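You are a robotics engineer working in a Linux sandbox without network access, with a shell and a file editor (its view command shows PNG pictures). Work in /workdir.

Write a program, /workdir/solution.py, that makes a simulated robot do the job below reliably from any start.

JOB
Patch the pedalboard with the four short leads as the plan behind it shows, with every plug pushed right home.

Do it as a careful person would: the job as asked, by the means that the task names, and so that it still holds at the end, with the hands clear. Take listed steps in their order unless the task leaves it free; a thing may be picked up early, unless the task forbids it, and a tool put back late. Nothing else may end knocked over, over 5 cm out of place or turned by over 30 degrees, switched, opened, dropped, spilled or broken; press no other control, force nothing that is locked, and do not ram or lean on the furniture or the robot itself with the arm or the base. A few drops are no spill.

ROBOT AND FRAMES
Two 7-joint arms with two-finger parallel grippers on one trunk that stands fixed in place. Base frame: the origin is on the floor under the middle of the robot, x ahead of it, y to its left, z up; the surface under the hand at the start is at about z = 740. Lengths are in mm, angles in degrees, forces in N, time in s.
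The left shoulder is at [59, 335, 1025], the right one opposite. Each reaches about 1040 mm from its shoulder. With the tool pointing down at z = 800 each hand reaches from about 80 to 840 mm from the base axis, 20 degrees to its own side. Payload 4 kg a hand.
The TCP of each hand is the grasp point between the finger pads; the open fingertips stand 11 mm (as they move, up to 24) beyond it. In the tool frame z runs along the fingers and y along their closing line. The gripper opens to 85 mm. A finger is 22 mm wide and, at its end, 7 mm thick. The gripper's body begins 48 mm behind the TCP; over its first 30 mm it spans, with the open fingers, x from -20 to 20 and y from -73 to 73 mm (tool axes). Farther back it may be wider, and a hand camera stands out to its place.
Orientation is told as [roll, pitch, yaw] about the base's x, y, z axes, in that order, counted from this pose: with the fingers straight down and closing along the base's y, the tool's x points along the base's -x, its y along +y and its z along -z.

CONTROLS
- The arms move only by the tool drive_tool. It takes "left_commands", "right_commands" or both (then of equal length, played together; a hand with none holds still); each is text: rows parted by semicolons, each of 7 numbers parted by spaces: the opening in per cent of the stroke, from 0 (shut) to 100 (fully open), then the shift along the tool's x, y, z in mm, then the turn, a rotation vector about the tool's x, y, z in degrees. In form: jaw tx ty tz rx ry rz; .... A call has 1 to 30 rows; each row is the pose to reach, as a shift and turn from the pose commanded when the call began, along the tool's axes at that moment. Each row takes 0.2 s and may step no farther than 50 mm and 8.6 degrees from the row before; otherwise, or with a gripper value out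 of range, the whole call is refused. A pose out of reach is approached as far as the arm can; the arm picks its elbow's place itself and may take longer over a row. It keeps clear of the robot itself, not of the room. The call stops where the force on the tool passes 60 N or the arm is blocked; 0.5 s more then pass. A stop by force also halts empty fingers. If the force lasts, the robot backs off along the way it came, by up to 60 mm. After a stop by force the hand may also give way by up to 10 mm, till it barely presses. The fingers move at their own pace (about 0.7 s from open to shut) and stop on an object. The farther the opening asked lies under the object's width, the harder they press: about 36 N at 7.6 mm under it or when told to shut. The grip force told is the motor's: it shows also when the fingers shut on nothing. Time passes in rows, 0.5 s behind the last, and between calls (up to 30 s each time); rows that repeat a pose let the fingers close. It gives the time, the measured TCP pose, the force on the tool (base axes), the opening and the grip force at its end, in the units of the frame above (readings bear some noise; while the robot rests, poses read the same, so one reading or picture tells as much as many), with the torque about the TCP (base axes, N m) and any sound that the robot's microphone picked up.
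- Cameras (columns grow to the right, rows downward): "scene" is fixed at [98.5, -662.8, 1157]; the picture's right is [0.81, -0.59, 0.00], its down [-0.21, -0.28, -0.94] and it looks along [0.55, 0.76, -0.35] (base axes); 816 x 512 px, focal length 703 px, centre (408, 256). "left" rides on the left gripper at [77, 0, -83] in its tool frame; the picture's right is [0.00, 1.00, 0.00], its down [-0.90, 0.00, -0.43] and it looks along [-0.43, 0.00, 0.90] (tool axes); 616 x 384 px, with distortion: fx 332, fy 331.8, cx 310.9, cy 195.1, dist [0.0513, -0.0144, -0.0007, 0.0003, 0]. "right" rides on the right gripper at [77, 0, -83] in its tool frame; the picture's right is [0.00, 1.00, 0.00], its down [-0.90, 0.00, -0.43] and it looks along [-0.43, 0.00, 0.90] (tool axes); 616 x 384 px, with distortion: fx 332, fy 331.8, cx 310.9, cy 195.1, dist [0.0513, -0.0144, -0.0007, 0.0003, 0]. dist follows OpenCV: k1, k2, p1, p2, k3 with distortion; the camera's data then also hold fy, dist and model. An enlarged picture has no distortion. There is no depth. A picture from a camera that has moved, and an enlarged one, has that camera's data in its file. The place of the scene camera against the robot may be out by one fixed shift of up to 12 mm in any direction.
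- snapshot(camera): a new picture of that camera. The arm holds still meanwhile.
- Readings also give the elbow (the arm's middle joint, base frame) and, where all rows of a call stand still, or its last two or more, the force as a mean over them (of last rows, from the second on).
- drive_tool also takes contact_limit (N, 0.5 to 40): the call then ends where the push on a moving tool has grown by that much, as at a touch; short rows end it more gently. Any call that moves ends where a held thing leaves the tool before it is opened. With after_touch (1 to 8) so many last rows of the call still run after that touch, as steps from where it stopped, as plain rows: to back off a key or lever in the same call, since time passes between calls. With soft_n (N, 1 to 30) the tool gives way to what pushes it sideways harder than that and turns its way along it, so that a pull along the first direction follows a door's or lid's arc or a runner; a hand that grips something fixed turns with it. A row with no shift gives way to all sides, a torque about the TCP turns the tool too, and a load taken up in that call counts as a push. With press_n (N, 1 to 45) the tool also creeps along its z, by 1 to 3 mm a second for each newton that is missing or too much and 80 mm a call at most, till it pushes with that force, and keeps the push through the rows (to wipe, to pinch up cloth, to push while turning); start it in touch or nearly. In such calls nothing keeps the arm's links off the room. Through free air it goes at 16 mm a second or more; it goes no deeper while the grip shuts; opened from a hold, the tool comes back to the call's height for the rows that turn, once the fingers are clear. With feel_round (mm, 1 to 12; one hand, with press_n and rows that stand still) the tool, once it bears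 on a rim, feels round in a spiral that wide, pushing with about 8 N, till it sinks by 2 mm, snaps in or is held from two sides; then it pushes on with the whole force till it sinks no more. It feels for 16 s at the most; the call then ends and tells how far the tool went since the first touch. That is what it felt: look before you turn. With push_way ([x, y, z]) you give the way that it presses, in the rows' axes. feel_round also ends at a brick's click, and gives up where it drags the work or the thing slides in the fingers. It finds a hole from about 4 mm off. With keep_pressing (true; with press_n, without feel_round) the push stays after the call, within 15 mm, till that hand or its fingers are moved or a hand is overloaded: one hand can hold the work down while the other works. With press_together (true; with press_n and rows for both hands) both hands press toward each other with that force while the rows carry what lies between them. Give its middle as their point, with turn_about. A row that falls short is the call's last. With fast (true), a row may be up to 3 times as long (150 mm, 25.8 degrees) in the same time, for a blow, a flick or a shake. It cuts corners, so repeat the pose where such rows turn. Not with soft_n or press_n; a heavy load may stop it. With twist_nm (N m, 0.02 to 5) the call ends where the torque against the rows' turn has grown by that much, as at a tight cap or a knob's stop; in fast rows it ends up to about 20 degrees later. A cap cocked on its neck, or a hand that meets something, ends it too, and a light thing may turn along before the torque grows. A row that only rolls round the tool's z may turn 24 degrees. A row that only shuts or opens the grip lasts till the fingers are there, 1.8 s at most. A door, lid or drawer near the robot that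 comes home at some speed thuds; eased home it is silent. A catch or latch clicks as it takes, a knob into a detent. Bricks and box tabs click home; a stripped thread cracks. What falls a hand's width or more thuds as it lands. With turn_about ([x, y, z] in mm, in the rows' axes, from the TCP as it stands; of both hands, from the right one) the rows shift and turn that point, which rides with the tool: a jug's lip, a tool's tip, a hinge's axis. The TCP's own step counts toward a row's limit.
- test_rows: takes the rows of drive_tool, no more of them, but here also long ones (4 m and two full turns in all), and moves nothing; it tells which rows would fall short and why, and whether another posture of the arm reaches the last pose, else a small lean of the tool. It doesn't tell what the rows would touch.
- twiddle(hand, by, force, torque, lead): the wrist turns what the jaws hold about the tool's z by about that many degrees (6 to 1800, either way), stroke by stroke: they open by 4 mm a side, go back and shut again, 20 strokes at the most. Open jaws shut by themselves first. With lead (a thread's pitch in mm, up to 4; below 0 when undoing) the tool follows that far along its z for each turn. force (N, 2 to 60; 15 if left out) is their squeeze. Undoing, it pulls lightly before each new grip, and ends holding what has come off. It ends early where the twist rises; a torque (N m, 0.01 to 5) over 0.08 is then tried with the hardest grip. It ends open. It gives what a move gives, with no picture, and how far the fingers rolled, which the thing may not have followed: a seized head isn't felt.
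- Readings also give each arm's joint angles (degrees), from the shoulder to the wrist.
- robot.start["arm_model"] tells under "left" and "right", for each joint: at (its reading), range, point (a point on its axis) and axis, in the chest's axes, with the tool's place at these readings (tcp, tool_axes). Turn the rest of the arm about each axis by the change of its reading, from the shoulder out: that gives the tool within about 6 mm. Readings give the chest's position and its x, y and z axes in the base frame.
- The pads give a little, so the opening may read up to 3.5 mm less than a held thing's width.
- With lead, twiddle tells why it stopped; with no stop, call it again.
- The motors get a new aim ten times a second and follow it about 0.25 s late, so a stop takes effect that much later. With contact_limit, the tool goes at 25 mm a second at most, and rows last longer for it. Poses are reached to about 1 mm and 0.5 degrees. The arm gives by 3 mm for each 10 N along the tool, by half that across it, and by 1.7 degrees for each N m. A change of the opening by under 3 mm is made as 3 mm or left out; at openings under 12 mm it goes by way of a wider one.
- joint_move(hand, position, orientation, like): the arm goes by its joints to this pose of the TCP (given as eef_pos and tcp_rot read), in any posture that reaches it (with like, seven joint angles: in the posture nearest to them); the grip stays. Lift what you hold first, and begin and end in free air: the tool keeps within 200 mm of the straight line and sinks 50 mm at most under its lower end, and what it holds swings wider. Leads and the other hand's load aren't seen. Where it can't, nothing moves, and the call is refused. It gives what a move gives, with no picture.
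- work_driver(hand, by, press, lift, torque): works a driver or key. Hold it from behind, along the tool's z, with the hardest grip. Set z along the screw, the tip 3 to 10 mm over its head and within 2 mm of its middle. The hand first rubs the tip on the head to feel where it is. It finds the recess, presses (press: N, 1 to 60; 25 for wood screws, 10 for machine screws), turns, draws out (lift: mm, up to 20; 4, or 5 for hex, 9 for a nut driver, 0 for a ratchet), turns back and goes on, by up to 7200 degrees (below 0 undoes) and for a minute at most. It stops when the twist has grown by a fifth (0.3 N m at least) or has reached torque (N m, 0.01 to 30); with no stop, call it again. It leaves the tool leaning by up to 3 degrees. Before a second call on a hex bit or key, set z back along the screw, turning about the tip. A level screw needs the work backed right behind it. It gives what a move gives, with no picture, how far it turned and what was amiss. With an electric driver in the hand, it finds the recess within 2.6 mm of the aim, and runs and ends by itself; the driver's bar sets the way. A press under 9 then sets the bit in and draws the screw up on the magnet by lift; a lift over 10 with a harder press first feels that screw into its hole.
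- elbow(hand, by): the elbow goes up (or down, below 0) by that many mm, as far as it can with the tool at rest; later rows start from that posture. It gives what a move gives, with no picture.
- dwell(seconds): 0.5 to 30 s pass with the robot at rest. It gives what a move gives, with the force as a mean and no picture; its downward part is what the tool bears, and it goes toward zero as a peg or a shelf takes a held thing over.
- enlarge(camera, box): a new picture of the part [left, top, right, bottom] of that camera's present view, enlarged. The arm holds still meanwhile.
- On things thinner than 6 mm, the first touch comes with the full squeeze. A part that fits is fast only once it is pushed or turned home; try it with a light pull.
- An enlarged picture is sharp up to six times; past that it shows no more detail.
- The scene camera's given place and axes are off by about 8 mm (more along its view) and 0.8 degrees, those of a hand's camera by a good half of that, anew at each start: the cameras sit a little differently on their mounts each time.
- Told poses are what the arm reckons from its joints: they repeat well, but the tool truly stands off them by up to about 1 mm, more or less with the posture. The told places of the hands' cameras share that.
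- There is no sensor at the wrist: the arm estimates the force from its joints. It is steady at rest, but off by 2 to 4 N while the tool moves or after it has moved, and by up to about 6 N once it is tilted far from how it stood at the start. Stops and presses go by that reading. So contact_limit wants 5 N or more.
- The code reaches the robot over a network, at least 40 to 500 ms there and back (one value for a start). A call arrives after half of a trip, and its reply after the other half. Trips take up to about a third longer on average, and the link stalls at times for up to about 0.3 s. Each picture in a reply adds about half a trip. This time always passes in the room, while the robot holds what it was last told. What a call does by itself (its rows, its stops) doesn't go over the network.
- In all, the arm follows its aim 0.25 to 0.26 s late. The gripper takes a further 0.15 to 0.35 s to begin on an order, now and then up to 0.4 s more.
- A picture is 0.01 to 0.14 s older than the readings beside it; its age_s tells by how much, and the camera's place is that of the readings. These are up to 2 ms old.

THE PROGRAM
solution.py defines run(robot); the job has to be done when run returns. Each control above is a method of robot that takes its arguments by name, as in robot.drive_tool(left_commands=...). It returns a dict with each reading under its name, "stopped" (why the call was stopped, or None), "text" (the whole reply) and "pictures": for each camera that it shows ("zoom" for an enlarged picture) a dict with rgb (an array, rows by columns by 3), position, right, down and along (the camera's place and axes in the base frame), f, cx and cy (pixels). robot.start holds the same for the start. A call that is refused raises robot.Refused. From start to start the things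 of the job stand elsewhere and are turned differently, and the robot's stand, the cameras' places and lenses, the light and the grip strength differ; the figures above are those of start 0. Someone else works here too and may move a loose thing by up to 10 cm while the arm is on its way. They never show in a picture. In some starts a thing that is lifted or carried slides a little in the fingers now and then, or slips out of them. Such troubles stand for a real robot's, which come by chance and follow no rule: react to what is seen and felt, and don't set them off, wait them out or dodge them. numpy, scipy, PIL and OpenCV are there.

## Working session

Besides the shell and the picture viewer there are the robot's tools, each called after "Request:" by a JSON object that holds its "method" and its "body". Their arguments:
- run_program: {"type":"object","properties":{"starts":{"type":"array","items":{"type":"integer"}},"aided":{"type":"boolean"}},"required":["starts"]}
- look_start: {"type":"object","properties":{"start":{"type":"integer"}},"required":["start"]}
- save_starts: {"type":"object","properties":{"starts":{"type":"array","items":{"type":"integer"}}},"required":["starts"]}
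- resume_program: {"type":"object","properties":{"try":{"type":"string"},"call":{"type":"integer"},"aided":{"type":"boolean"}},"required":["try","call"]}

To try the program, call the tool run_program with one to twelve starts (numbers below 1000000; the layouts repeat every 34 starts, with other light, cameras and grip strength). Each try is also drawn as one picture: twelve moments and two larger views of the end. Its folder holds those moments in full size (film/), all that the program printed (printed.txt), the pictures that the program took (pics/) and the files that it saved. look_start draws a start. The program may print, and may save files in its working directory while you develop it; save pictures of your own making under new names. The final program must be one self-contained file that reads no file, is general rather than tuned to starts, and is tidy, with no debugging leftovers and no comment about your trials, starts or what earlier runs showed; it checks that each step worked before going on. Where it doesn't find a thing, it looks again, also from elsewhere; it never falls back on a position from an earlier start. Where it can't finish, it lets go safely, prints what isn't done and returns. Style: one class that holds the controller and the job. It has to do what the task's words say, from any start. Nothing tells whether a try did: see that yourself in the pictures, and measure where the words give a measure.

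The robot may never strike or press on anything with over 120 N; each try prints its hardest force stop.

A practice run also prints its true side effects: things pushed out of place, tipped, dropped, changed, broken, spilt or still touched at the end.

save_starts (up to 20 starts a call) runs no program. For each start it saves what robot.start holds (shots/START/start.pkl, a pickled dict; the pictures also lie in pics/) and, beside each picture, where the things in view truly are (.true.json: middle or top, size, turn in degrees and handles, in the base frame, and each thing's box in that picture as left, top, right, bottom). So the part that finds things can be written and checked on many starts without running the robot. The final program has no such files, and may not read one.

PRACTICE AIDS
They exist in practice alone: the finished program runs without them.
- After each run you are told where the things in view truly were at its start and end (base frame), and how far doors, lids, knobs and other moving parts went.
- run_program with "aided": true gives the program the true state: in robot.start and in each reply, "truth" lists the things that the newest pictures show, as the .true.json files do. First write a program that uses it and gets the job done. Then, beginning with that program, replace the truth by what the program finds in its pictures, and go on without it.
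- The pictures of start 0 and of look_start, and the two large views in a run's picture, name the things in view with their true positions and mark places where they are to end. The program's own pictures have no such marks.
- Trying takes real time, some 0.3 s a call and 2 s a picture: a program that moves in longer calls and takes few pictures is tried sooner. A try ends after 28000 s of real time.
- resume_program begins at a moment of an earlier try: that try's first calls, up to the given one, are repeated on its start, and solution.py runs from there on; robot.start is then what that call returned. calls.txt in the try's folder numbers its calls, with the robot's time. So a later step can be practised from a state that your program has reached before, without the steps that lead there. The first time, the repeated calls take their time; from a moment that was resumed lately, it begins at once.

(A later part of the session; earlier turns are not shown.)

```bash
cd /workdir && python3 rep.py 018 | head -80 && cat build.sh && wc -l src/*
```

```text
== 018_start0 ['not done: []', 't 680.8']
  board  [671.8 22. 781.1 -0.6] ([74 ->  [670.8 22. 781.1 -0.5]  0p 0.99 -0.1 | 2p 1.00 -0.0 | 6g 0.99 -0.5 | 3g 1.00 -0.1 | 7y 0.84 -1.3 | 4y 1.00 -0.6 | 1r 1.00 -0.1 | 5r 1.00 -0.7 [0, 1, 2, 3, 4, 5, 6, 7]
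== 018_start11 ['not done: []', 't 754.2']
  board  [ 707.8 -120.4 780.6 2.7] ( ->  [ 708.2 -120.6 780.6 2.6]  0p 1.00 0.2 | 2p 0.99 0.4 | 6g 0.94 0.0 | 3g 1.00 0.3 | 7y 0.70 -2.1 | 4y 0.99 0.0 | 1r 0.99 0.1 | 5r 1.00 -0.3 [0, 1, 2, 3, 4, 5, 6, 7]
   251 t439 firm l 32 F [-29.9 2. 1.2] Fo 35.7 ([684.0, -88.0, 779.0], 94) ([779.0, -116.0, 781.0], -87.0) []
   252 t441 firm l 36 F [-32.9 0.6 0.6] Fo 36.1 ([689.0, -88.0, 780.0], 92) ([779.0, -116.0, 781.0], -87.0) []
   299 t534 hold l d [ 0.4 -0.7 1. -0.3 -0.8 2. ] F [-6.3 6.5 27.4] 0.0 stopped in row 7 (left hand): the arm wa [ 19.9 -47. 49. ] [ 2.7 -5. 35. ] 
== 018_start14 ['not done: []', 't 921.4']
  board  [ 679.4 -113.4 781.1 -1.4]  ->  [ 673.9 -115.9 781.1 -0.3]  0p 0.99 -1.0 | 2p 0.97 -1.2 | 6g 0.99 -0.6 | 3g 0.99 -1.2 | 7y 0.95 -2.2 | 4y 0.99 -0.9 | 1r 0.99 -1.2 | 5r 1.00 -1.1 [0, 1, 2, 3, 4, 5, 6, 7]
   0 t0 UNWIND [46.2, 20.8, 70.7, 95.2, -20.1, 78.2, -152.6] 
   104 t204 CAUGHT ('purple', np.float64(177.5)) 
   114 t234 pulled r d [-30. -43.7 2.3 0.5 1.6 -0.5] F [ 8.5 14.9 -0.3] 13.7 [-127.2 -34.2 -11.2] [-122.4 -0.1 0. ] ([748.0, -115.0, 781.0], -91.0)
   125 t254 CAUGHT ('purple', np.float64(212.5)) 
   135 t283 pulled r d [-34.8 -55.7 -0.4 0. -0.4 -0.1] F [-0.4 -0.3 0.2] 13.7 [-161.8 -56.7 -10.7] [-121.8 0.3 0.1] ([746.0, -115.0, 781.0], -90.0)
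   210 t439 touch r d [1.4 0.5 2.1 0.2 0.1 0.1] F [-0.2 0.8 2.1] 28.1 stopped in row 5 (right hand): the force [-232.8 -82.8 -14. ] [-108.8 -10. 0. ] 
   212 t443 CLUTTER 21.551756 
   223 t467 align r 2 purple 0.66 [-0.7 0. 23.7 9.2 -0.6] corr [-0.8 -1.1 5. -0.3 0.3 -0. ] err [-0.3 -0.3 -0.8] True
   283 t588 CLUTTER 25.792944 
== 018_start24 ['not done: []', 't 710.6']
  board  [671.6 -68.7 781.2 -1. ] ([ ->  [672.9 -69.1 781.2 -1. ]  0p 0.96 1.1 | 2p 0.98 1.2 | 6g 0.97 1.1 | 3g 0.98 1.0 | 7y 0.85 0.0 | 4y 0.99 1.0 | 1r 0.99 0.9 | 5r 1.00 1.1 [0, 1, 2, 3, 4, 5, 6, 7]
   136 t219 CLUTTER 9.4418545 
   180 t303 align r 2 purple 0.58 [-1.8 -0.4 17.3 10. -0.2] corr [ 0.6 -0.1 -1.3 0. -0.4 -0.4] err [ 0.5 -1.2 1.4] True
== 018_start26 ['not done: []', 't 674.2']
  board  [665.3 2.4 781.4 -3. ] ([73 ->  [665.2 2.4 781.4 -3.1]  0p 0.99 -0.0 | 2p 1.00 -0.3 | 6g 0.99 0.1 | 3g 0.99 -0.5 | 7y 0.93 -1.2 | 4y 1.00 0.1 | 1r 1.00 -0.5 | 5r 1.00 -0.3 [0, 1, 2, 3, 4, 5, 6, 7]
   236 t386 CLUTTER 29.17567 
== 018_start32 ['not done: []', 't 613.6']
  board  [670.4 30.5 781.7 -4.1] ([7 ->  [671. 30.5 781.7 -4.3]  0p 0.99 0.5 | 2p 0.99 0.4 | 6g 0.96 0.4 | 3g 1.00 0.4 | 7y 0.86 -0.6 | 4y 0.99 0.0 | 1r 1.00 0.4 | 5r 0.99 -0.2 [0, 1, 2, 3, 4, 5, 6, 7]
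== 018_start33 ['not done: []', 't 691.6']
  board  [706.9 82.6 781.2 -0.4] ([7 ->  [706.8 82.6 781.2 -0.6]  0p 0.99 -0.2 | 2p 1.00 -0.2 | 6g 1.00 0.1 | 3g 1.00 -0.1 | 7y 0.91 -1.4 | 4y 1.00 -0.2 | 1r 1.00 -0.3 | 5r 1.00 -0.7 [0, 1, 2, 3, 4, 5, 6, 7]
   235 t398 CLUTTER 10.304574 
== 018_start5 ['not done: []', 't 649.1']
  board  [ 711.9 -110. 780.5 -2.4] ( ->  [ 712.8 -109.9 780.5 -2.3]  0p 1.00 2.3 | 2p 0.99 2.7 | 6g 0.99 0.9 | 3g 1.00 2.4 | 7y 0.79 -0.2 | 4y 0.99 0.5 | 1r 1.00 2.0 | 5r 1.00 0.4 [0, 1, 2, 3, 4, 5, 6, 7]
   0 t0 UNWIND [34.6, 36.0, 74.6, 85.1, -34.7, 85.0, -139.8] 
   170 t265 grip r d [0. 0. 0. 0. 0. 0.] F [-0.1 0.2 3.1] 15.1 [-245.8 -77.8 -14.5] [-108.2 -9.8 -0. ] ([459.0, -196.0, 747.0], 90) 
   170 t265 CLUTTER 20.523064 
   181 t285 align r 2 purple 0.63 [-10. 0.6 11.2 13.2 0.6] corr [-7.1 0.1 -9. -0.1 -3.8 0.2] err [-0. 1.3 0.9] False
   184 t287 align r 2 purple 0.61 [-9.5 0.9 11.7 13. 0.9] corr [-3.1 -0.3 0.2 -0.2 0.3 -0.3] err [-0.3 1.1 0.4] True
   215 t343 hold l d [-0.4 -1.2 0.8 -0. -0.6 1.9] F [-4.7 4.5 28.1] 0.0 stopped in row 7 (left hand): the arm wa [ 19.9 -11. 49. ] [-2.4 -5. 35. ] 
   282 t455 hold l d [-0.2 0.3 0.7 -0.3 -1. 2.3] F [-2.3 3.6 26.9] 0.0 stopped in row 7 (left hand): the arm wa [ 19.9 -47. 49. ] [-2.4 -5. 35. ] 
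#!/bin/bash
cd /workdir
if [ "$1" = final ]; then cat src/[a-y]_*.py > solution.py; else cat src/[a-z]_*.py > solution.py; fi
python3 -m py_compile solution.py && wc -l solution.py
  162 src/a_geom.py
   98 src/b_1board.py
   55 src/b_2plan.py
  149 src/c_plug.py
   71 src/d_hand.py
  626 src/e_job.py
   55 src/z_dev.py
 1216 total
```

```bash
cd /workdir && cat src/e_job.py
```

```text
class Patcher:
    """Drives both arms and does the job."""

    def __init__(self, robot):
        self.robot = robot
        self.state = robot.start
        self.opening = dict.fromkeys(SIDE, STROKE)
        self.mounts = dict.fromkeys([*SIDE, "scene"], np.zeros(6))
        self.board = None
        self.views = []
        self.tried = {}
        self.standing = {}
        self.home = set()
        self.missed = []
        self.snapped = False

    # ------------------------------------------------------------ moving

    def call(self, control, **arguments):
        try:
            self.state = getattr(self.robot, control)(**arguments)
        except self.robot.Refused as refusal:
            raise RuntimeError(f"{control} was refused: {refusal}") from refusal
        self.snapped |= "snap" in self.state["text"]

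    def pose(self, hand):
        axes = Rotation.from_euler("xyz", self.state[hand + "_tcp_rot"], degrees=True)
        yaw, roll, pitch = axes.as_euler("ZXY", degrees=True)
        return np.array([*self.state[hand + "_eef_pos"], own_yaw(hand, yaw), pitch, -roll])

    def drive(self, steps, **options):
        """One call in which each given hand passes through its poses, one in each row."""
        for hand, poses in steps.items():
            now = self.pose(hand)
            back = attitude(now).T
            rows = [[100 * self.opening[hand] / STROKE, *back @ (pose[:3] - now[:3]),
                     *Rotation.from_matrix(back @ attitude(pose)).as_rotvec(degrees=True)] for pose in poses]
            options[hand + "_commands"] = ";".join(" ".join(f"{v:.2f}" for v in row) for row in rows)
        self.call("drive_tool", **options)

    def travel(self, paths, pace=45.0, **options):
        """Take the hands along their paths together; False if something stopped them."""
        hands = list(paths)
        steps = [np.array([self.pose(hand) for hand in hands])]
        for leg in range(max(len(path) for path in paths.values())):
            begin, end = steps[-1], np.array([paths[h][min(leg, len(paths[h]) - 1)] for h in hands])
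            shift, twist = np.linalg.norm((end - begin).reshape(-1, 2, 3), axis=2).max(0)
            count = int(np.ceil(max(shift / pace, twist / 7.5, 1)))
            steps += [begin + (end - begin) * k / count for k in range(1, count + 1)]
        steps = np.array(steps)
        if len(steps) > 30 or np.abs(steps[..., 3] - steps[0, :, 3]).max() > 150:
            return all(self.travel(dict(zip(hands, half.swapaxes(0, 1))), pace + 1, **options)
                       for half in np.array_split(steps[1:], 2))
        self.drive(dict(zip(hands, steps[1:].swapaxes(0, 1))), **options)
        return not self.state["stopped"]

    def move(self, paths, pace=45.0, **options):
        """Travel through free air, and make sure that the hands arrive."""
        for _ in range(2):
            require(self.travel(paths, pace, **options), f"a move ended early: {self.state['stopped']}")
            paths = {hand: path[-1:] for hand, path in paths.items()}
            if max(np.abs(self.pose(hand) - path[0]).max() for hand, path in paths.items()) < 4:
                return
        raise RuntimeError("a hand did not reach its place")

    def unwind(self):
        """With the hands high and empty: bring the arms back into their working posture."""
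        for hand in SIDE:
            if np.abs(np.subtract(self.state[hand + "_joint angles"], POSTURE)).max() > 50:
                self.note("unwind", hand, self.state[hand + "_joint angles"])
                self.call("joint_move", hand=hand, position=[470, 220 * SIDE[hand], TABLE_GUESS + 310],
                          orientation=[0, 0, 0], like=POSTURE)

    def grip(self, hands, opening):
        self.opening.update(dict.fromkeys(hands, opening))
        self.drive({hand: [self.pose(hand)] * 2 for hand in hands})

    def holds_plug(self, hand):
        return self.opening[hand] == 0 and abs(self.state[hand + "_opening"] - 2 * BARREL_RADIUS) < 2.5

    def press(self, hand, way, force, rows, shift=(0, 0, 0), **options):
        """Let a hand creep along a way till it pushes with that force; gives its travel."""
        begin = self.pose(hand)
        self.drive({hand: [shifted(begin, shift)] * rows}, press_n=force,
                   push_way=(attitude(begin).T @ way).tolist(), **options)
        return (self.pose(hand) - begin)[:3] @ way

    def at_board(self, hand, x, y, height, yaw=0, pitch=0, lean=0):
        """A pose before the board, mirrored for the right hand; height is over the table."""
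        side = SIDE[hand]
        point = place(self.board, [x, side * y, height - SOCKET_HEIGHT])[0]
        return np.array([*point, self.board[3] + side * yaw, pitch, side * lean])

    def way_up(self, hand):
        """The hand's pose, raised if need be till it clears the pedals."""
        pose = self.pose(hand)
        return raised(pose, max(0, self.table + CLEAR_HEIGHT - pose[2]))

    def park(self, hand):
        self.move({hand: [self.at_board(hand, *PARKING_POSE)]})

    def let_go(self, hands):
        """Open the fingers a little and draw them back along themselves."""
        self.grip(hands, 24)
        self.travel({hand: [drawn_back(self.pose(hand), HOVER)] for hand in hands}, pace=30)

    def withdraw(self):
        """Put down what the hands still hold and take them up, clear of the pedals."""
        for hand in SIDE:
            if self.opening[hand] == 0 and self.state[hand + "_opening"] > 3:
                pose = self.pose(hand)
                low = self.table + lowest_corner(pose[3:], 14) + 2
                down = raised(pose, low - pose[2])
                if pose[2] > low + 10 and room_from_board(self.board, [], down, 14) > 38:
                    self.travel({hand: [down]}, pace=4, contact_limit=8)
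                self.let_go([hand])
        self.travel({hand: [self.way_up(hand)] for hand in SIDE}, pace=30)
        self.move({hand: [self.way_up(hand)] for hand in SIDE})

    @property
    def table(self):
        return TABLE_GUESS if self.board is None else self.board[2] - SOCKET_HEIGHT

    @property
    def inward(self):
        return heading_axis(self.board[3])

    # ------------------------------------------------------------ looking

    def look(self, hand):
        picture = self.robot.snapshot(camera=hand)["pictures"][hand]
        return remount(make_view(picture, hand), self.mounts[hand])

    def look_closely(self, name, points):
        """An enlarged view from that camera which holds these points."""
        camera = make_view(self.robot.start["pictures"][name], name)
        if name in SIDE:
            pose = self.pose(name)
            camera.update(eye=pose[:3] + attitude(pose) @ CAMERA_PLACE, axes=attitude(pose) @ CAMERA_AXES)
        pixels = project(remount(camera, self.mounts[name]), np.array(points))
        size = picture_size(camera)
        half = size / 2 * np.clip(((np.ptp(pixels, axis=0) + 40) / size).max(), 0.25, 1)
        middle = np.clip((pixels.min(0) + pixels.max(0)) / 2, half, size - half)
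        box = np.concatenate([middle - half, middle + half]).round().astype(int).tolist()
        picture = self.robot.enlarge(camera=name, box=box)["pictures"]["zoom"]
        return remount(make_view(picture, name), self.mounts[name])

    def look_from(self, pose, shift=(0, 0, 0)):
        """What both open hands see from that pose before the board."""
        self.opening = dict.fromkeys(SIDE, STROKE)
        self.move({hand: [self.way_up(hand), shifted(self.at_board(hand, *pose), shift)] for hand in SIDE})
        return [self.look(hand) for hand in SIDE]

    def empty_sockets(self, views, reach):
        empty = [s for s in range(len(SOCKETS)) if s not in self.standing]
        sights = [(view, find_sockets(view, self.board, empty, reach)) for view in views]
        return [(view, found) for view, found in sights if found]

    def follow(self, views, reach):
        """Correct the board's pose by the empty sockets in these views; gives those sockets."""
        sights = self.empty_sockets(views, reach)
        if sights:
            self.board = follow_board(sights, self.board)
        return {socket for _, found in sights for socket in found}

    def find_the_board(self):
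        """Find the board roughly, from above."""
        self.unwind()
        for x, y in ((470, 0), (400, 80), (400, -80), (560, 0)):
            self.move({hand: [np.array([x, y + 160 * SIDE[hand], TABLE_GUESS + 310, 0, 0, 0])] for hand in SIDE})
            board = find_board([self.look(hand) for hand in SIDE], TABLE_GUESS + SOCKET_HEIGHT)
            if board is not None:
                self.board = board
                return
        raise RuntimeError("the pedalboard was not found")

    def measure_the_board(self):
        """Look at the sockets from several sides, which also tells how the cameras sit."""
        for _ in range(3):
            self.find_the_board()
            sights = [sight for pose in MEASURING_POSES for sight in self.empty_sockets(self.look_from(pose), 16)]
            if min(sum(len(found) for view, found in sights if view["hand"] == hand) for hand in SIDE) >= 8:
                board, mounts, error = calibrate(sights, self.board)
                self.note("measured", "left", (board, mounts, error))
                if error < 0.8:
                    self.board = board
                    self.mounts.update(mounts)
                    return
        raise RuntimeError("the sockets could not be measured")

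    def read_the_plan(self):
        """The plan's connections, seen by the scene camera or else by a hand's."""
        self.look_from(SURVEY_POSE, 70 * UP)
        views = [self.look_closely("scene", place(self.board, grid([230], [-290, 290], [20, 180])))]
        for pose in (*READING_POSES, None):
            for view in views:
                plan = read_plan(view, self.board)
                self.note("plan", "left", plan)
                if plan:
                    return plan
            require(pose, "the plan could not be read")
            views = self.look_from(pose)
            self.look_from(SURVEY_POSE)
            self.unwind()

    def inspect(self):
        """See where the board is now, and which plugs stand in its sockets."""
        views = self.look_from(INSPECTING_POSE)
        rough = find_board(views, self.board[2])
        if rough is not None and np.abs(place(rough, SOCKETS) - place(self.board, SOCKETS)).max() > 8:
            self.note("trouble", "left", ("rough", rough, self.board))
            self.board = rough
            views = self.look_from(INSPECTING_POSE)
        self.follow(views, 16)
        for socket, colour in self.tried.items():
            view = views[socket // 4]
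            score, gap = fit_seated_plug(view, colour, self.board, socket)
            self.note("seated", "left", (socket, colour, score, gap, False))
            if score > 0.66:
                self.standing[socket] = gap
            elif socket not in self.home or find_sockets(view, self.board, [socket], 3, least=0.8):
                self.standing.pop(socket, None)
            if self.standing.get(socket, np.inf) > 5:
                self.home.discard(socket)
        return views

    def survey(self):
        """Look at the board and then over the leads."""
        self.views = self.inspect() + self.look_from(SURVEY_POSE)
        self.unwind()

    def lying_plugs(self, colour, views):
        """The poses of all plugs of that colour that lie on the table, the surest first."""
        seated = [place(self.board, SOCKETS[s] - [SHOULDER + gap, 0, 0]) for s, gap in self.standing.items()]
        found = []
        for view in views:
            for score, pose in find_plugs(view, colour, self.table):
                x, y, _ = within(self.board, pose[:3])
                line = unit(pose[:3] - view["eye"])
                behind_one = any(np.linalg.norm(np.cross(line, p - view["eye"])) < 14 for p in seated)
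                on_board = x > 0 and abs(y) < PLATE_HALF_WIDTH
                if not (behind_one or on_board or x > 120 or abs(y) > 420):
                    found.append((score, pose))
        best = []
        for _, pose in sorted(found, key=lambda item: -item[0]):
            if all(np.linalg.norm(pose[:3] - other[:3]) > 13 for other in best):
                best.append(pose)
        return best

    def seek_plugs(self, colour):
        """A lead's loose plugs from left to right; looks from elsewhere while one is missing."""
        count = 2 - sum(self.tried[socket] == colour for socket in self.standing)
        for shift in ((-70, 60, 0), (110, -90, 0), (110, 90, 0), (-70, -60, 0), None):
            plugs = self.lying_plugs(colour, self.views)
            if len(plugs) >= count:
                return sorted(plugs[:count], key=lambda pose: -pose[1])
            require(shift, f"a plug of the {colour} lead was not found")
            self.views += self.look_from(SURVEY_POSE, shift)

    # ------------------------------------------------------------ picking up

    def grasp(self, hand, target, pitch):
        """Pose and opening for taking what lies there, leaning as little as need be; or None."""
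        for lean in sorted(range(-27, 28, 3), key=abs):
            opening = 28.0 if lean == 0 else 21.0
            angles = [own_yaw(hand, target[3]), pitch, lean]
            pose = hand_pose(target[:3], [0, 0, 0], angles)
            along = attitude(pose)[:, 2]
            pose[:3] += along * (self.table + lowest_corner(angles, opening) - pose[2]) / along[2]
            if can_turn_to(hand, target[3]) and room_from_board(self.board, self.standing, pose, opening) > 3:
                return pose, opening
        return None

    def hover(self, targets, pitch):
        """Take each hand over its target, if it can take that; gives those hands."""
        paths = {}
        for hand, target in targets.items():
            if grasp := self.grasp(hand, target, pitch):
                pose, self.opening[hand] = grasp
                paths[hand] = [self.way_up(hand), drawn_back(pose, HOVER)]
        if paths:
            self.move(paths)
        return list(paths)

    def look_again(self, hand, colour, plug, pitch):
        """From over a plug: its exact pose once it lies still, or None."""
        for _ in range(6):
            seen = self.lying_plugs(colour, [self.look(hand)])
            seen = min(seen, key=lambda pose: np.linalg.norm(pose[:3] - plug[:3]), default=None)
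            if seen is None or np.linalg.norm(seen[:3] - plug[:3]) > 130:
                break
            if np.linalg.norm(seen[:3] - plug[:3]) < 7:
                return seen
            plug = seen
            if not self.hover({hand: plug}, pitch):
                break
        self.note("unseen", hand, plug)
        return None

    def straddle(self, hand, target, pitch):
        """Reach down to the table on both sides of a target; True if the fingers got there."""
        grasp = target is not None and self.grasp(hand, target, pitch)
< truncated lines 305-337 >
...      cost = clutter(self.views[2:], colour, poses, (-30, 50), 33) + np.linalg.norm(shifts, axis=1) / 15
        cost += 1000 * ((x > -70) | (x < -385) | (np.abs(y) > PLATE_HALF_WIDTH)).any(0)
        cost += 1000 * (np.linalg.norm(shifts, axis=1) < 40)
        for socket in self.standing:
            if self.tried[socket] == colour:
                cost += 1000 * (np.linalg.norm(poses[:, :3] - place(self.board, SOCKETS[socket]), axis=1) > 370)
        return shifts[cost.argmin(), :3]

    def tug(self, colour, plug):
        """Move a plug that could not be taken to a free place, by its cable."""
        hand = "left" if within(self.board, plug[:3])[1] > 0 else "right"
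        spots = [spot + [0, 0, 0, 180 * (not can_turn_to(hand, spot[3]))]
                 for spot in trace_cable(self.views[2:], colour, plug)[2:]]
        costs = {}
        for k, spot in enumerate(spots):
            if grasp := self.grasp(hand, spot, 0):
                costs[k] = k + abs(grasp[0][5]) + clutter(self.views[2:], colour, spot, (-18, 19), 27)
        require(costs, f"the {colour} cable has no free place to be taken by")
        spot = spots[min(costs, key=costs.get)]
        self.park(OTHER[hand])
        self.hover({hand: spot}, 0)
        require(self.straddle(hand, spot, 0), f"the {colour} cable was not reached")
        self.grip([hand], 0)
        self.note("tug", hand, (within(self.board, spot[:3]), self.state[hand + "_opening"], self.clear_place(colour, plug)))
        require(2 < self.state[hand + "_opening"] < 9, f"the {colour} cable was not gripped")
        pose = self.pose(hand)
        goal = shifted(pose, self.clear_place(colour, plug))
        self.move({hand: [raised(pose, 25), raised(goal, 25), raised(goal, 5)]}, pace=10, contact_limit=12)
        self.let_go([hand])

    def loosen(self, colour):
        """Before a new try: move a plug that was missed and still lies there."""
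        missed, self.missed = self.missed, []
        for plug in self.lying_plugs(colour, self.views):
            if any(np.linalg.norm(plug[:3] - other[:3]) < 20 for other in missed):
                return self.attempt(self.tug, colour, plug)

    def pull_free(self, colour, y):
        """Draw a lead out from under the board's edge while the other hand stops the board."""
        stopper = "left" if y > 0 else "right"
        hand, side = OTHER[stopper], SIDE[stopper]
        plug = dict(zip(SIDE, self.seek_plugs(colour)))[hand]
        face = place(self.board, [0, side * PEDAL_Y[0], 8])[0]
        stop = hand_pose(face, [-OUTLINE[0, 1], 0, FINGERTIP], [self.board[3], -20, 0])
        near = shifted(stop, -12 * self.inward)
        self.opening[stopper] = 0
        self.move({stopper: [self.way_up(stopper), raised(near, 70), near]})
        self.travel({stopper: [stop]}, pace=2, contact_limit=6)
        require(self.pick(colour, {hand: plug}, 0), f"the {colour} lead was not picked up")
        pose = raised(self.pose(hand), 6)
        catch = place(self.board, [0, y, pose[2] - self.board[2]])[0]
        heading = self.board[3] - side * 121
        taut = np.linalg.norm(pose[:3] - catch)
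        swung = np.array([*catch + (taut - 5) * heading_axis(heading), heading, *pose[4:]])
        self.travel({hand: [pose, swung, shifted(swung, 65 * heading_axis(heading))]}, pace=12, contact_limit=28)
        self.note("pulled", hand, swung)
        self.let_go([hand])
        self.travel({stopper: [near]})

    def astray(self, colour, distance):
        """Those plugs of a lead that do not yet lie at that distance before the board, by hand."""
        return {hand: plug for hand, plug in zip(SIDE, self.seek_plugs(colour))
                if (np.abs(plug[:2] - self.at_board(hand, -distance, LAID_ASIDE[hand], 0)[:2]) > [18, 35]).any()}

    def lay_out(self, colour, distance):
        """Lay a lead straight, at that distance before the board, with one hand at each end."""
        held = self.pick(colour, self.astray(colour, distance), 0)
        require(held, f"the {colour} lead was not picked up")
        lifts, goals = {}, {}
        for hand in held:
            pose = self.pose(hand)
            away = shifted(pose, self.inward * (-25 if abs(pose[5]) > 2 else 0))
            lifts[hand] = [raised(away, 3), raised(away, 45)]
            goals[hand] = self.at_board(hand, -distance, LAID_ASIDE[hand], pose[2] - self.table + 1, 90)
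            goals[hand][4:] = pose[4:]
        self.move(lifts, pace=8, contact_limit=10)
        self.move({hand: [raised(goal, 45), raised(goal, 18)] for hand, goal in goals.items()}, pace=25)
        self.travel({hand: [goal] for hand, goal in goals.items()}, pace=3, contact_limit=8)
        self.let_go(held)

    def clear_the_front(self):
        """Lay the leads side by side where the patched ones will not cover them."""
        self.survey()
        lying = {colour: np.mean([within(self.board, plug[:3])[0] for plug in self.seek_plugs(colour)])
                 for colour in LEADS}
        order = sorted(LEADS, key=lying.get, reverse=True)
        for colour, distance in 2 * list(zip(order, LAID_DISTANCES))[::-1]:
            for tries in range(4):
                if not self.astray(colour, distance):
                    break
                y = caught_at(self.views[:2], colour, self.board)
                self.note("caught", "left", (colour, y))
                if y is not None and tries < 3:
                    self.attempt(self.pull_free, colour, y)
                else:
                    self.attempt(self.lay_out, colour, distance)
                self.loosen(colour)
        return order

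    # ------------------------------------------------------------ plugging in

    def hold_the_board(self, hand, socket):
        """Press on the bare front of a pedal's top, beside that socket."""
        side = SIDE[hand]
        spots = [y + dy for y in PEDAL_Y for dy in range(-32, 33, 4)]
        y = min(spots, key=lambda spot: abs(spot - SOCKETS[socket, 1] - side * 135))

        def over(height):
            point = place(self.board, [22, y, PEDAL_TOP + height])[0]
            return hand_pose(point, [0, 0, FINGERTIP], [self.board[3], -5, 35 * side])

        self.opening[hand] = 0
        self.move({hand: [self.way_up(hand), shifted(over(70), -40 * self.inward)]})
        seen = self.follow([self.look(hand)], 14)
        self.note("holdsee", hand, (socket, seen))
        require(seen or len(SOCKETS) - len(self.standing) < 2, "the board is no longer where it was")
        self.move({hand: [over(40), over(12)]}, pace=10, contact_limit=10)
        self.press(hand, -UP, 10, 4)
        self.note("rest", hand, over(4))
        require(abs(self.pose(hand)[2] - over(4)[2]) < 6, "the hand did not come to rest on the pedal")
        for force in HOLDING_FORCES:
            self.press(hand, -UP, force, 7, shift=-6 * self.inward, keep_pressing=True)
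            self.note("hold", hand, over(4))
            if self.holds_down(hand):
                return
        raise RuntimeError("the board could not be held down")

    def holds_down(self, hand):
        return self.state[hand + "_contact_force"][2] > 15

    def aim(self, hand, socket, hold, gap):
        """The pose that puts a held plug's tip at that gap before a socket."""
        tip, hole = on_held_plug(hold, TIP), place(self.board, SOCKETS[socket])[0]
        for lean in range(10, 41, 3):
            angles = [self.board[3], -hold[3], lean * SIDE[hand]]
            if stretch(hand, hand_pose(hole + 45 * self.inward, tip, angles)) < LONGEST_STRETCH:
                break
        return hand_pose(hole - gap * self.inward, tip, angles)

    def line_up(self, hand, colour, socket, hold):
        """Look at the held plug and at the hole till the one points at the other."""
        gap = AIMING_GAP
        for looks in range(4):
            require(self.holds_plug(hand), f"the {colour} plug slipped out of the fingers")
            pose = self.pose(hand)
            axes = attitude(pose)
            ends = [pose[:3] + axes @ on_held_plug(hold, BOOT_END - 10), place(self.board, SOCKETS[socket] + 8 * UP)[0]]
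            views = [self.look_closely(h, ends) for h in (hand, OTHER[hand])]
            score, hold = fit_held_plug(views, colour, pose[:3], axes)
            seen = socket in self.follow(views[:1], 8)
            self.note("align", hand, (socket, colour, hold, views, score, seen))
            require(score > 0.45 and -12 < hold[3] < 38, f"the {colour} plug lies badly in the fingers")
            if not (seen or looks):
                gap -= 4  # The hole lies at the picture's edge; nearer, more of it shows.
            goal = self.aim(hand, socket, hold, gap)
            self.move({hand: [goal]}, pace=10)
            if (seen or looks) and np.abs(goal - pose).max() < 4:
                return hold
        raise RuntimeError(f"the {colour} plug could not be lined up with its socket")

    def enter(self, hand, socket, hold):
        """Ease the tip into the hole; True once it is well in."""
        near = self.aim(hand, socket, hold, 3)
        self.travel({hand: [near]}, pace=5, contact_limit=8)
        self.press(hand, self.inward, 9, 8, soft_n=2)
        depth = (self.pose(hand) - near)[:3] @ self.inward - 3
        self.note("soft", hand, depth)
        if depth < 7:
            depth += self.press(hand, self.inward, 10, 5, feel_round=5)
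            self.note("feel", hand, depth)
        return depth > 7

    def push_home(self, hand, socket):
        """Push till the plug snaps in, make sure of it and ease off."""
        for force in PUSHING_FORCES:
            require(self.holds_down(OTHER[hand]), "the board was no longer held")
            self.press(hand, self.inward, force, 7, soft_n=4)
            self.note("firm", hand, force)
            if self.snapped:
                self.home.add(socket)
                self.press(hand, self.inward, PUSHING_FORCES[0], 4, soft_n=4)
                break
        self.press(hand, self.inward, 2, 5)

    def draw_out(self, hand, distance, **options):
        """Take a held plug straight back, tail first."""
        pose = self.pose(hand)
        self.travel({hand: [shifted(pose, -distance * heading_axis(pose[3]))]}, pace=5, **options)

    def next_plug(self, colour, pair):
        """Plug, socket and hand for a lead's next end. Of two ends, first the one that draws the other along."""
        ends = list(zip(self.seek_plugs(colour), [s for s in sorted(pair) if s not in self.standing]))
        spans = [np.linalg.norm(place(self.board, SOCKETS[socket]) - other[:3])
                 for (_, socket), (other, _) in zip(ends, ends[::-1])]
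        plug, socket = ends[np.argmax(spans)]
        hand = "left" if socket == min(pair) else "right"
        across = (SOCKETS[socket, 1] - within(self.board, plug[:3])[1]) * SIDE[hand]
        if across > 80 or not can_turn_to(hand, plug[3]):
            hand = OTHER[hand]
        return plug, socket, hand_for(socket, hand)

    def plug_in(self, colour, pair):
        """Take a lead's next plug to its socket and push it in, while the other hand holds the board."""
        plug, socket, hand = self.next_plug(colour, pair)
        self.park(OTHER[hand])
        require(self.pick(colour, {hand: plug}, GRIP_PITCH), f"the {colour} plug was not picked up")
        self.note("clutter", hand, clutter(self.views, colour, plug, (BARREL_END, TIP + 15), 21))
        if clutter(self.views, colour, plug, (BARREL_END, TIP + 15), 21) > 3:  # Another cable may lie over the pin.
            self.travel({hand: [raised(self.pose(hand), 7)]})
            self.draw_out(hand, 45, contact_limit=10)
        hold = USUAL_HOLD
        self.move({hand: [raised(self.pose(hand), 60), raised(self.aim(hand, socket, hold, 45), 30)]}, pace=25)
        self.hold_the_board(OTHER[hand], socket)
        self.move({hand: [self.aim(hand, socket, hold, AIMING_GAP)]}, pace=12)
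        self.tried[socket], self.snapped = colour, False
        for _ in range(3):
            hold = self.line_up(hand, colour, socket, hold)
            if self.enter(hand, socket, hold):
                self.standing[socket] = 0
                self.push_home(hand, socket)
                return self.let_go([hand])
            self.move({hand: [self.aim(hand, socket, hold, AIMING_GAP)]}, pace=10)
        raise RuntimeError(f"the {colour} plug did not enter its socket")

    def push_again(self, socket):
        """Take a plug in its socket anew and push it home; one that is blocked is drawn out again."""
        hand = "left" if SOCKETS[socket, 1] > 0 else "right"
        self.hold_the_board(OTHER[hand], socket)
        pose = self.aim(hand, socket, USUAL_HOLD, self.standing[socket] + SHOULDER - TIP + 2)
        self.opening[hand] = 26
        self.move({hand: [self.way_up(hand), drawn_back(pose, HOVER), drawn_back(pose, 25)]})
        self.move({hand: [pose]}, pace=5, contact_limit=8)
        self.grip([hand], 0)
        require(self.holds_plug(hand), "a plug in its socket was not gripped")
        self.snapped = False
        self.push_home(hand, socket)
        if self.snapped or self.standing[socket] < 2:
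            self.home.add(socket)
            self.let_go([hand])
        else:
            self.note("trouble", hand, "drawing out")
            self.draw_out(hand, 90, soft_n=4)

    def attempt(self, step, *arguments):
        """Try a step. However it ends, take the hands up and see how things stand."""
        try:
            step(*arguments)
        except RuntimeError as trouble:
            print(trouble)
            self.note("trouble", "left", trouble)
        for _ in range(3):
            try:
                self.withdraw()
                return self.survey()
            except RuntimeError as trouble:
                print(trouble)
                self.note("trouble", "left", trouble)
        raise RuntimeError("the hands could not be taken up")

    def patch(self, colour, pair):
        """Go on till both plugs of a lead are home, or too many tries have failed."""
        for _ in range(8):
            if self.home.issuperset(pair):
                return
            proud = [s for s in pair if s in self.standing and s not in self.home]
            if proud:
                self.attempt(self.push_again, proud[0])
            else:
                self.attempt(self.plug_in, colour, pair)
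                self.loosen(colour)

    def note(self, *args):
        pass

    def run(self):
        try:
            self.measure_the_board()
            plan = self.read_the_plan()
            order = self.clear_the_front()
            for colour, pair in 2 * list(zip(order, plan)):
                self.patch(colour, pair)
        except RuntimeError as trouble:
            print(trouble)
            self.note("gave up", "left", trouble)
            self.withdraw()
        print("not done:", [s for s in range(8) if s not in self.home])


def run(robot):
    Patcher(robot).run()
```

```bash
cd /workdir && sed -n 298,342p src/e_job.py; cat src/z_dev.py; cat x3.py; cat exp.sh
```

```text
                break
        self.note("unseen", hand, plug)
        return None

    def straddle(self, hand, target, pitch):
        """Reach down to the table on both sides of a target; True if the fingers got there."""
        grasp = target is not None and self.grasp(hand, target, pitch)
        if not grasp:
            return False
        pose, self.opening[hand] = grasp
        self.move({hand: [drawn_back(pose, 55), drawn_back(pose, 22)]}, pace=25)
        self.travel({hand: [drawn_back(pose, 3)]}, pace=5, contact_limit=8)
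        touched = not self.travel({hand: [raised(pose, -4)]}, pace=1.5, contact_limit=6)
        self.note("touch", hand, pose)
        if self.pose(hand)[2] - pose[2] > 6:
            self.let_go([hand])
            return False
        self.travel({hand: [raised(self.pose(hand), (0.8 if touched else 2.0) - abs(pose[5]) / 25)]})
        return True

    def pick(self, colour, plugs, pitch):
        """Take a lying plug in each given hand, closing them together; gives the hands that hold one."""
        ready = [hand for hand in self.hover(plugs, pitch)
                 if self.straddle(hand, self.look_again(hand, colour, plugs[hand], pitch), pitch)]
        for _ in range(2):
            if ready and not all(self.holds_plug(hand) for hand in ready):
                self.grip(ready, 0)
        for hand in ready:
            self.note("grip", hand, self.pose(hand))
            if not self.holds_plug(hand):
                self.let_go([hand])
        self.missed = [plug for hand, plug in plugs.items() if not self.holds_plug(hand)]
        return [hand for hand in plugs if self.holds_plug(hand)]

    def clear_place(self, colour, plug):
        """The shift that takes a plug to a free place nearby, within reach of its cable."""
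        shifts = grid(np.arange(-105, 106, 15), np.arange(-105, 106, 15), [0], [0])
        poses = plug + shifts
        x, y, _ = within(self.board, place(poses, [[BOOT_END, 0, 0], [TIP, 0, 0]])).T
        cost = clutter(self.views[2:], colour, poses, (-30, 50), 33) + np.linalg.norm(shifts, axis=1) / 15
        cost += 1000 * ((x > -70) | (x < -385) | (np.abs(y) > PLATE_HALF_WIDTH)).any(0)
        cost += 1000 * (np.linalg.norm(shifts, axis=1) < 40)
        for socket in self.standing:
            if self.tried[socket] == colour:
                cost += 1000 * (np.linalg.norm(poses[:, :3] - place(self.board, SOCKETS[socket]), axis=1) > 370)


# ======== practice only
import pickle, traceback, time as _time
np.set_printoptions(precision=1, suppress=True, linewidth=200)
class Spy:
    def __init__(s, robot):
        s.r = robot; s.start = robot.start; s.Refused = robot.Refused; s.n = 0; s.truth = None; s.t = 0
        s.f = open('log.txt', 'w'); s.calls = open('detail.txt', 'w')
    def __getattr__(s, name):
        def f(**kw):
            r = getattr(s.r, name)(**kw); s.n += 1
            t = r.get('truth'); s.truth = t['things'] if isinstance(t, dict) else t
            s.t = r.get('time_s', s.t)
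            e = [l for l in r.get('text', '').split('\n') if l and not l.startswith(('left_', 'right_', 'chest', 'time', 'left joints', 'right joints'))]
            if name in ('drive_tool', 'joint_move', 'dwell'):
                print(s.n, s.t, name, {k: (v.count(';') + 1 if 'comm' in k else np.round(np.array(v, float), 2).tolist()) for k, v in kw.items() if k != 'hand'}, file=s.calls)
                for h in SIDE:
                    print('     ', h[0], r[h + '_eef_pos'], r[h + '_tcp_rot'], 'F', r[h + '_contact_force'], r[h + '_opening'], r[h + '_joint angles'], file=s.calls)
                if e or r['stopped']: print('      !!', r['stopped'], e, file=s.calls)
                s.calls.flush()
            s.extra = e
            return r
        return f
class Dev(Patcher):
    def log(s, *a):
        print('%d t%.0f' % (s.robot.n, s.robot.t), *a, file=s.robot.f, flush=True)
    def true(s, name):
        return [t for t in (s.robot.truth or []) if name in t['name']]
    def note(s, tag, hand, x):
        st = s.state; p = s.pose(hand); F = np.array(st.get(hand + '_mean force') or st[hand + '_contact_force'])
        b = s.true('pedalboard'); b = (b[0]['centre'], b[0]['yaw']) if b else ''
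        pl = sorted(s.true('jack plug'), key=lambda t: np.linalg.norm(p[:3] - t['centre']))[:1]
        pl = (pl[0]['centre'], pl[0]['tilt']) if pl else ''
        if tag in ('touch', 'grip', 'hold', 'rest', 'pulled'): s.log(tag, hand[0], 'd', p - x, 'F', F, st[hand + '_opening'], (st['stopped'] or '')[:40], within(s.board, x[:3]), x[3:], pl if tag == 'grip' else '', b if tag == 'pulled' else '')
        elif tag == 'measured': s.log(tag, x[0], b, x[1], round(x[2], 2)); s.data.append(dict(tag=tag, board=x[0], mounts=x[1]))
        elif tag == 'seated': s.seated.append('%d%s %.2f %.1f%s' % (x[0], x[1][0], x[2], x[3], 'E' * x[4]))
        elif tag == 'align':
            socket, colour, hold, views, score, seen = x
            s.data.append(dict(tag=tag, hand=hand, socket=socket, colour=colour, held=hold, board=s.board.copy(), pose=p, truth=s.robot.truth, n=s.robot.n))
            s.log(tag, hand[0], socket, colour, '%.2f' % score, hold, 'corr', s.aim(hand, socket, hold, AIMING_GAP) - p, 'err', (p[:3] + attitude(p) @ on_held_plug(hold, 12.5) - pl[0]) if pl else '', seen)
        elif tag in ('soft', 'feel', 'firm'):
            s.log(tag, hand[0], np.round(x, 1), 'F', F, 'Fo', st[OTHER[hand] + '_contact_force'][2], pl, b, [e[:70] for e in s.robot.extra])
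        else: s.log(tag.upper(), x, s.robot.extra if tag == 'trouble' else '')
    def inspect(s):
        s.seated = []; v = Patcher.inspect(s); b = s.true('pedalboard')
        s.log('inspect', s.board, (b[0]['centre'], b[0]['yaw']) if b else '', ' | '.join(s.seated), sorted(s.home))
        s.data.append(dict(tag='inspect', board=s.board.copy(), n=s.robot.n))
        return v
def run(robot):
    d = Dev(Spy(robot)); d.data = []
    try: d.run()
    except Exception: d.log(traceback.format_exc()); print(traceback.format_exc()[-400:])
    print('t', d.robot.t)
    pickle.dump(d.data, open('data.pkl', 'wb'))

# provoked faults, for practice only
class Sab(Dev):
    done = set()
    def once(s, k):
        if k in s.done: return False
        s.done.add(k); s.log('TROUBLE provoked', k); return True
    def line_up(s, hand, colour, socket, hold):
        if socket in (4, 5) and s.once(('drop', socket)): s.grip([hand], 30)
        return Dev.line_up(s, hand, colour, socket, hold)
    def straddle(s, hand, target, pitch):
        if pitch == 0 and hand == 'right' and s.robot.n > 60 and s.once('miss lay'): return False
        if pitch != 0 and len(s.home) == 2 and s.once('miss plug'): return False
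        return Dev.straddle(s, hand, target, pitch)
    def push_home(s, hand, socket):
        Dev.push_home(s, hand, socket)
        if socket == 2 and (s.once('deaf1') or s.once('deaf2')):
            s.home.discard(socket); s.snapped = False; s.standing[socket] = 3
def run(robot):
    d = Sab(Spy(robot)); d.data = []
    try: d.run()
    except Exception: d.log(traceback.format_exc()); print(traceback.format_exc()[-400:])
    print('t', d.robot.t)
    pickle.dump(d.data, open('data.pkl', 'wb'))
#!/bin/bash
# builds solution.py with an experiment file appended
cd /workdir; cat src/[a-z]_*.py "$1" > solution.py; python3 -m py_compile solution.py
```

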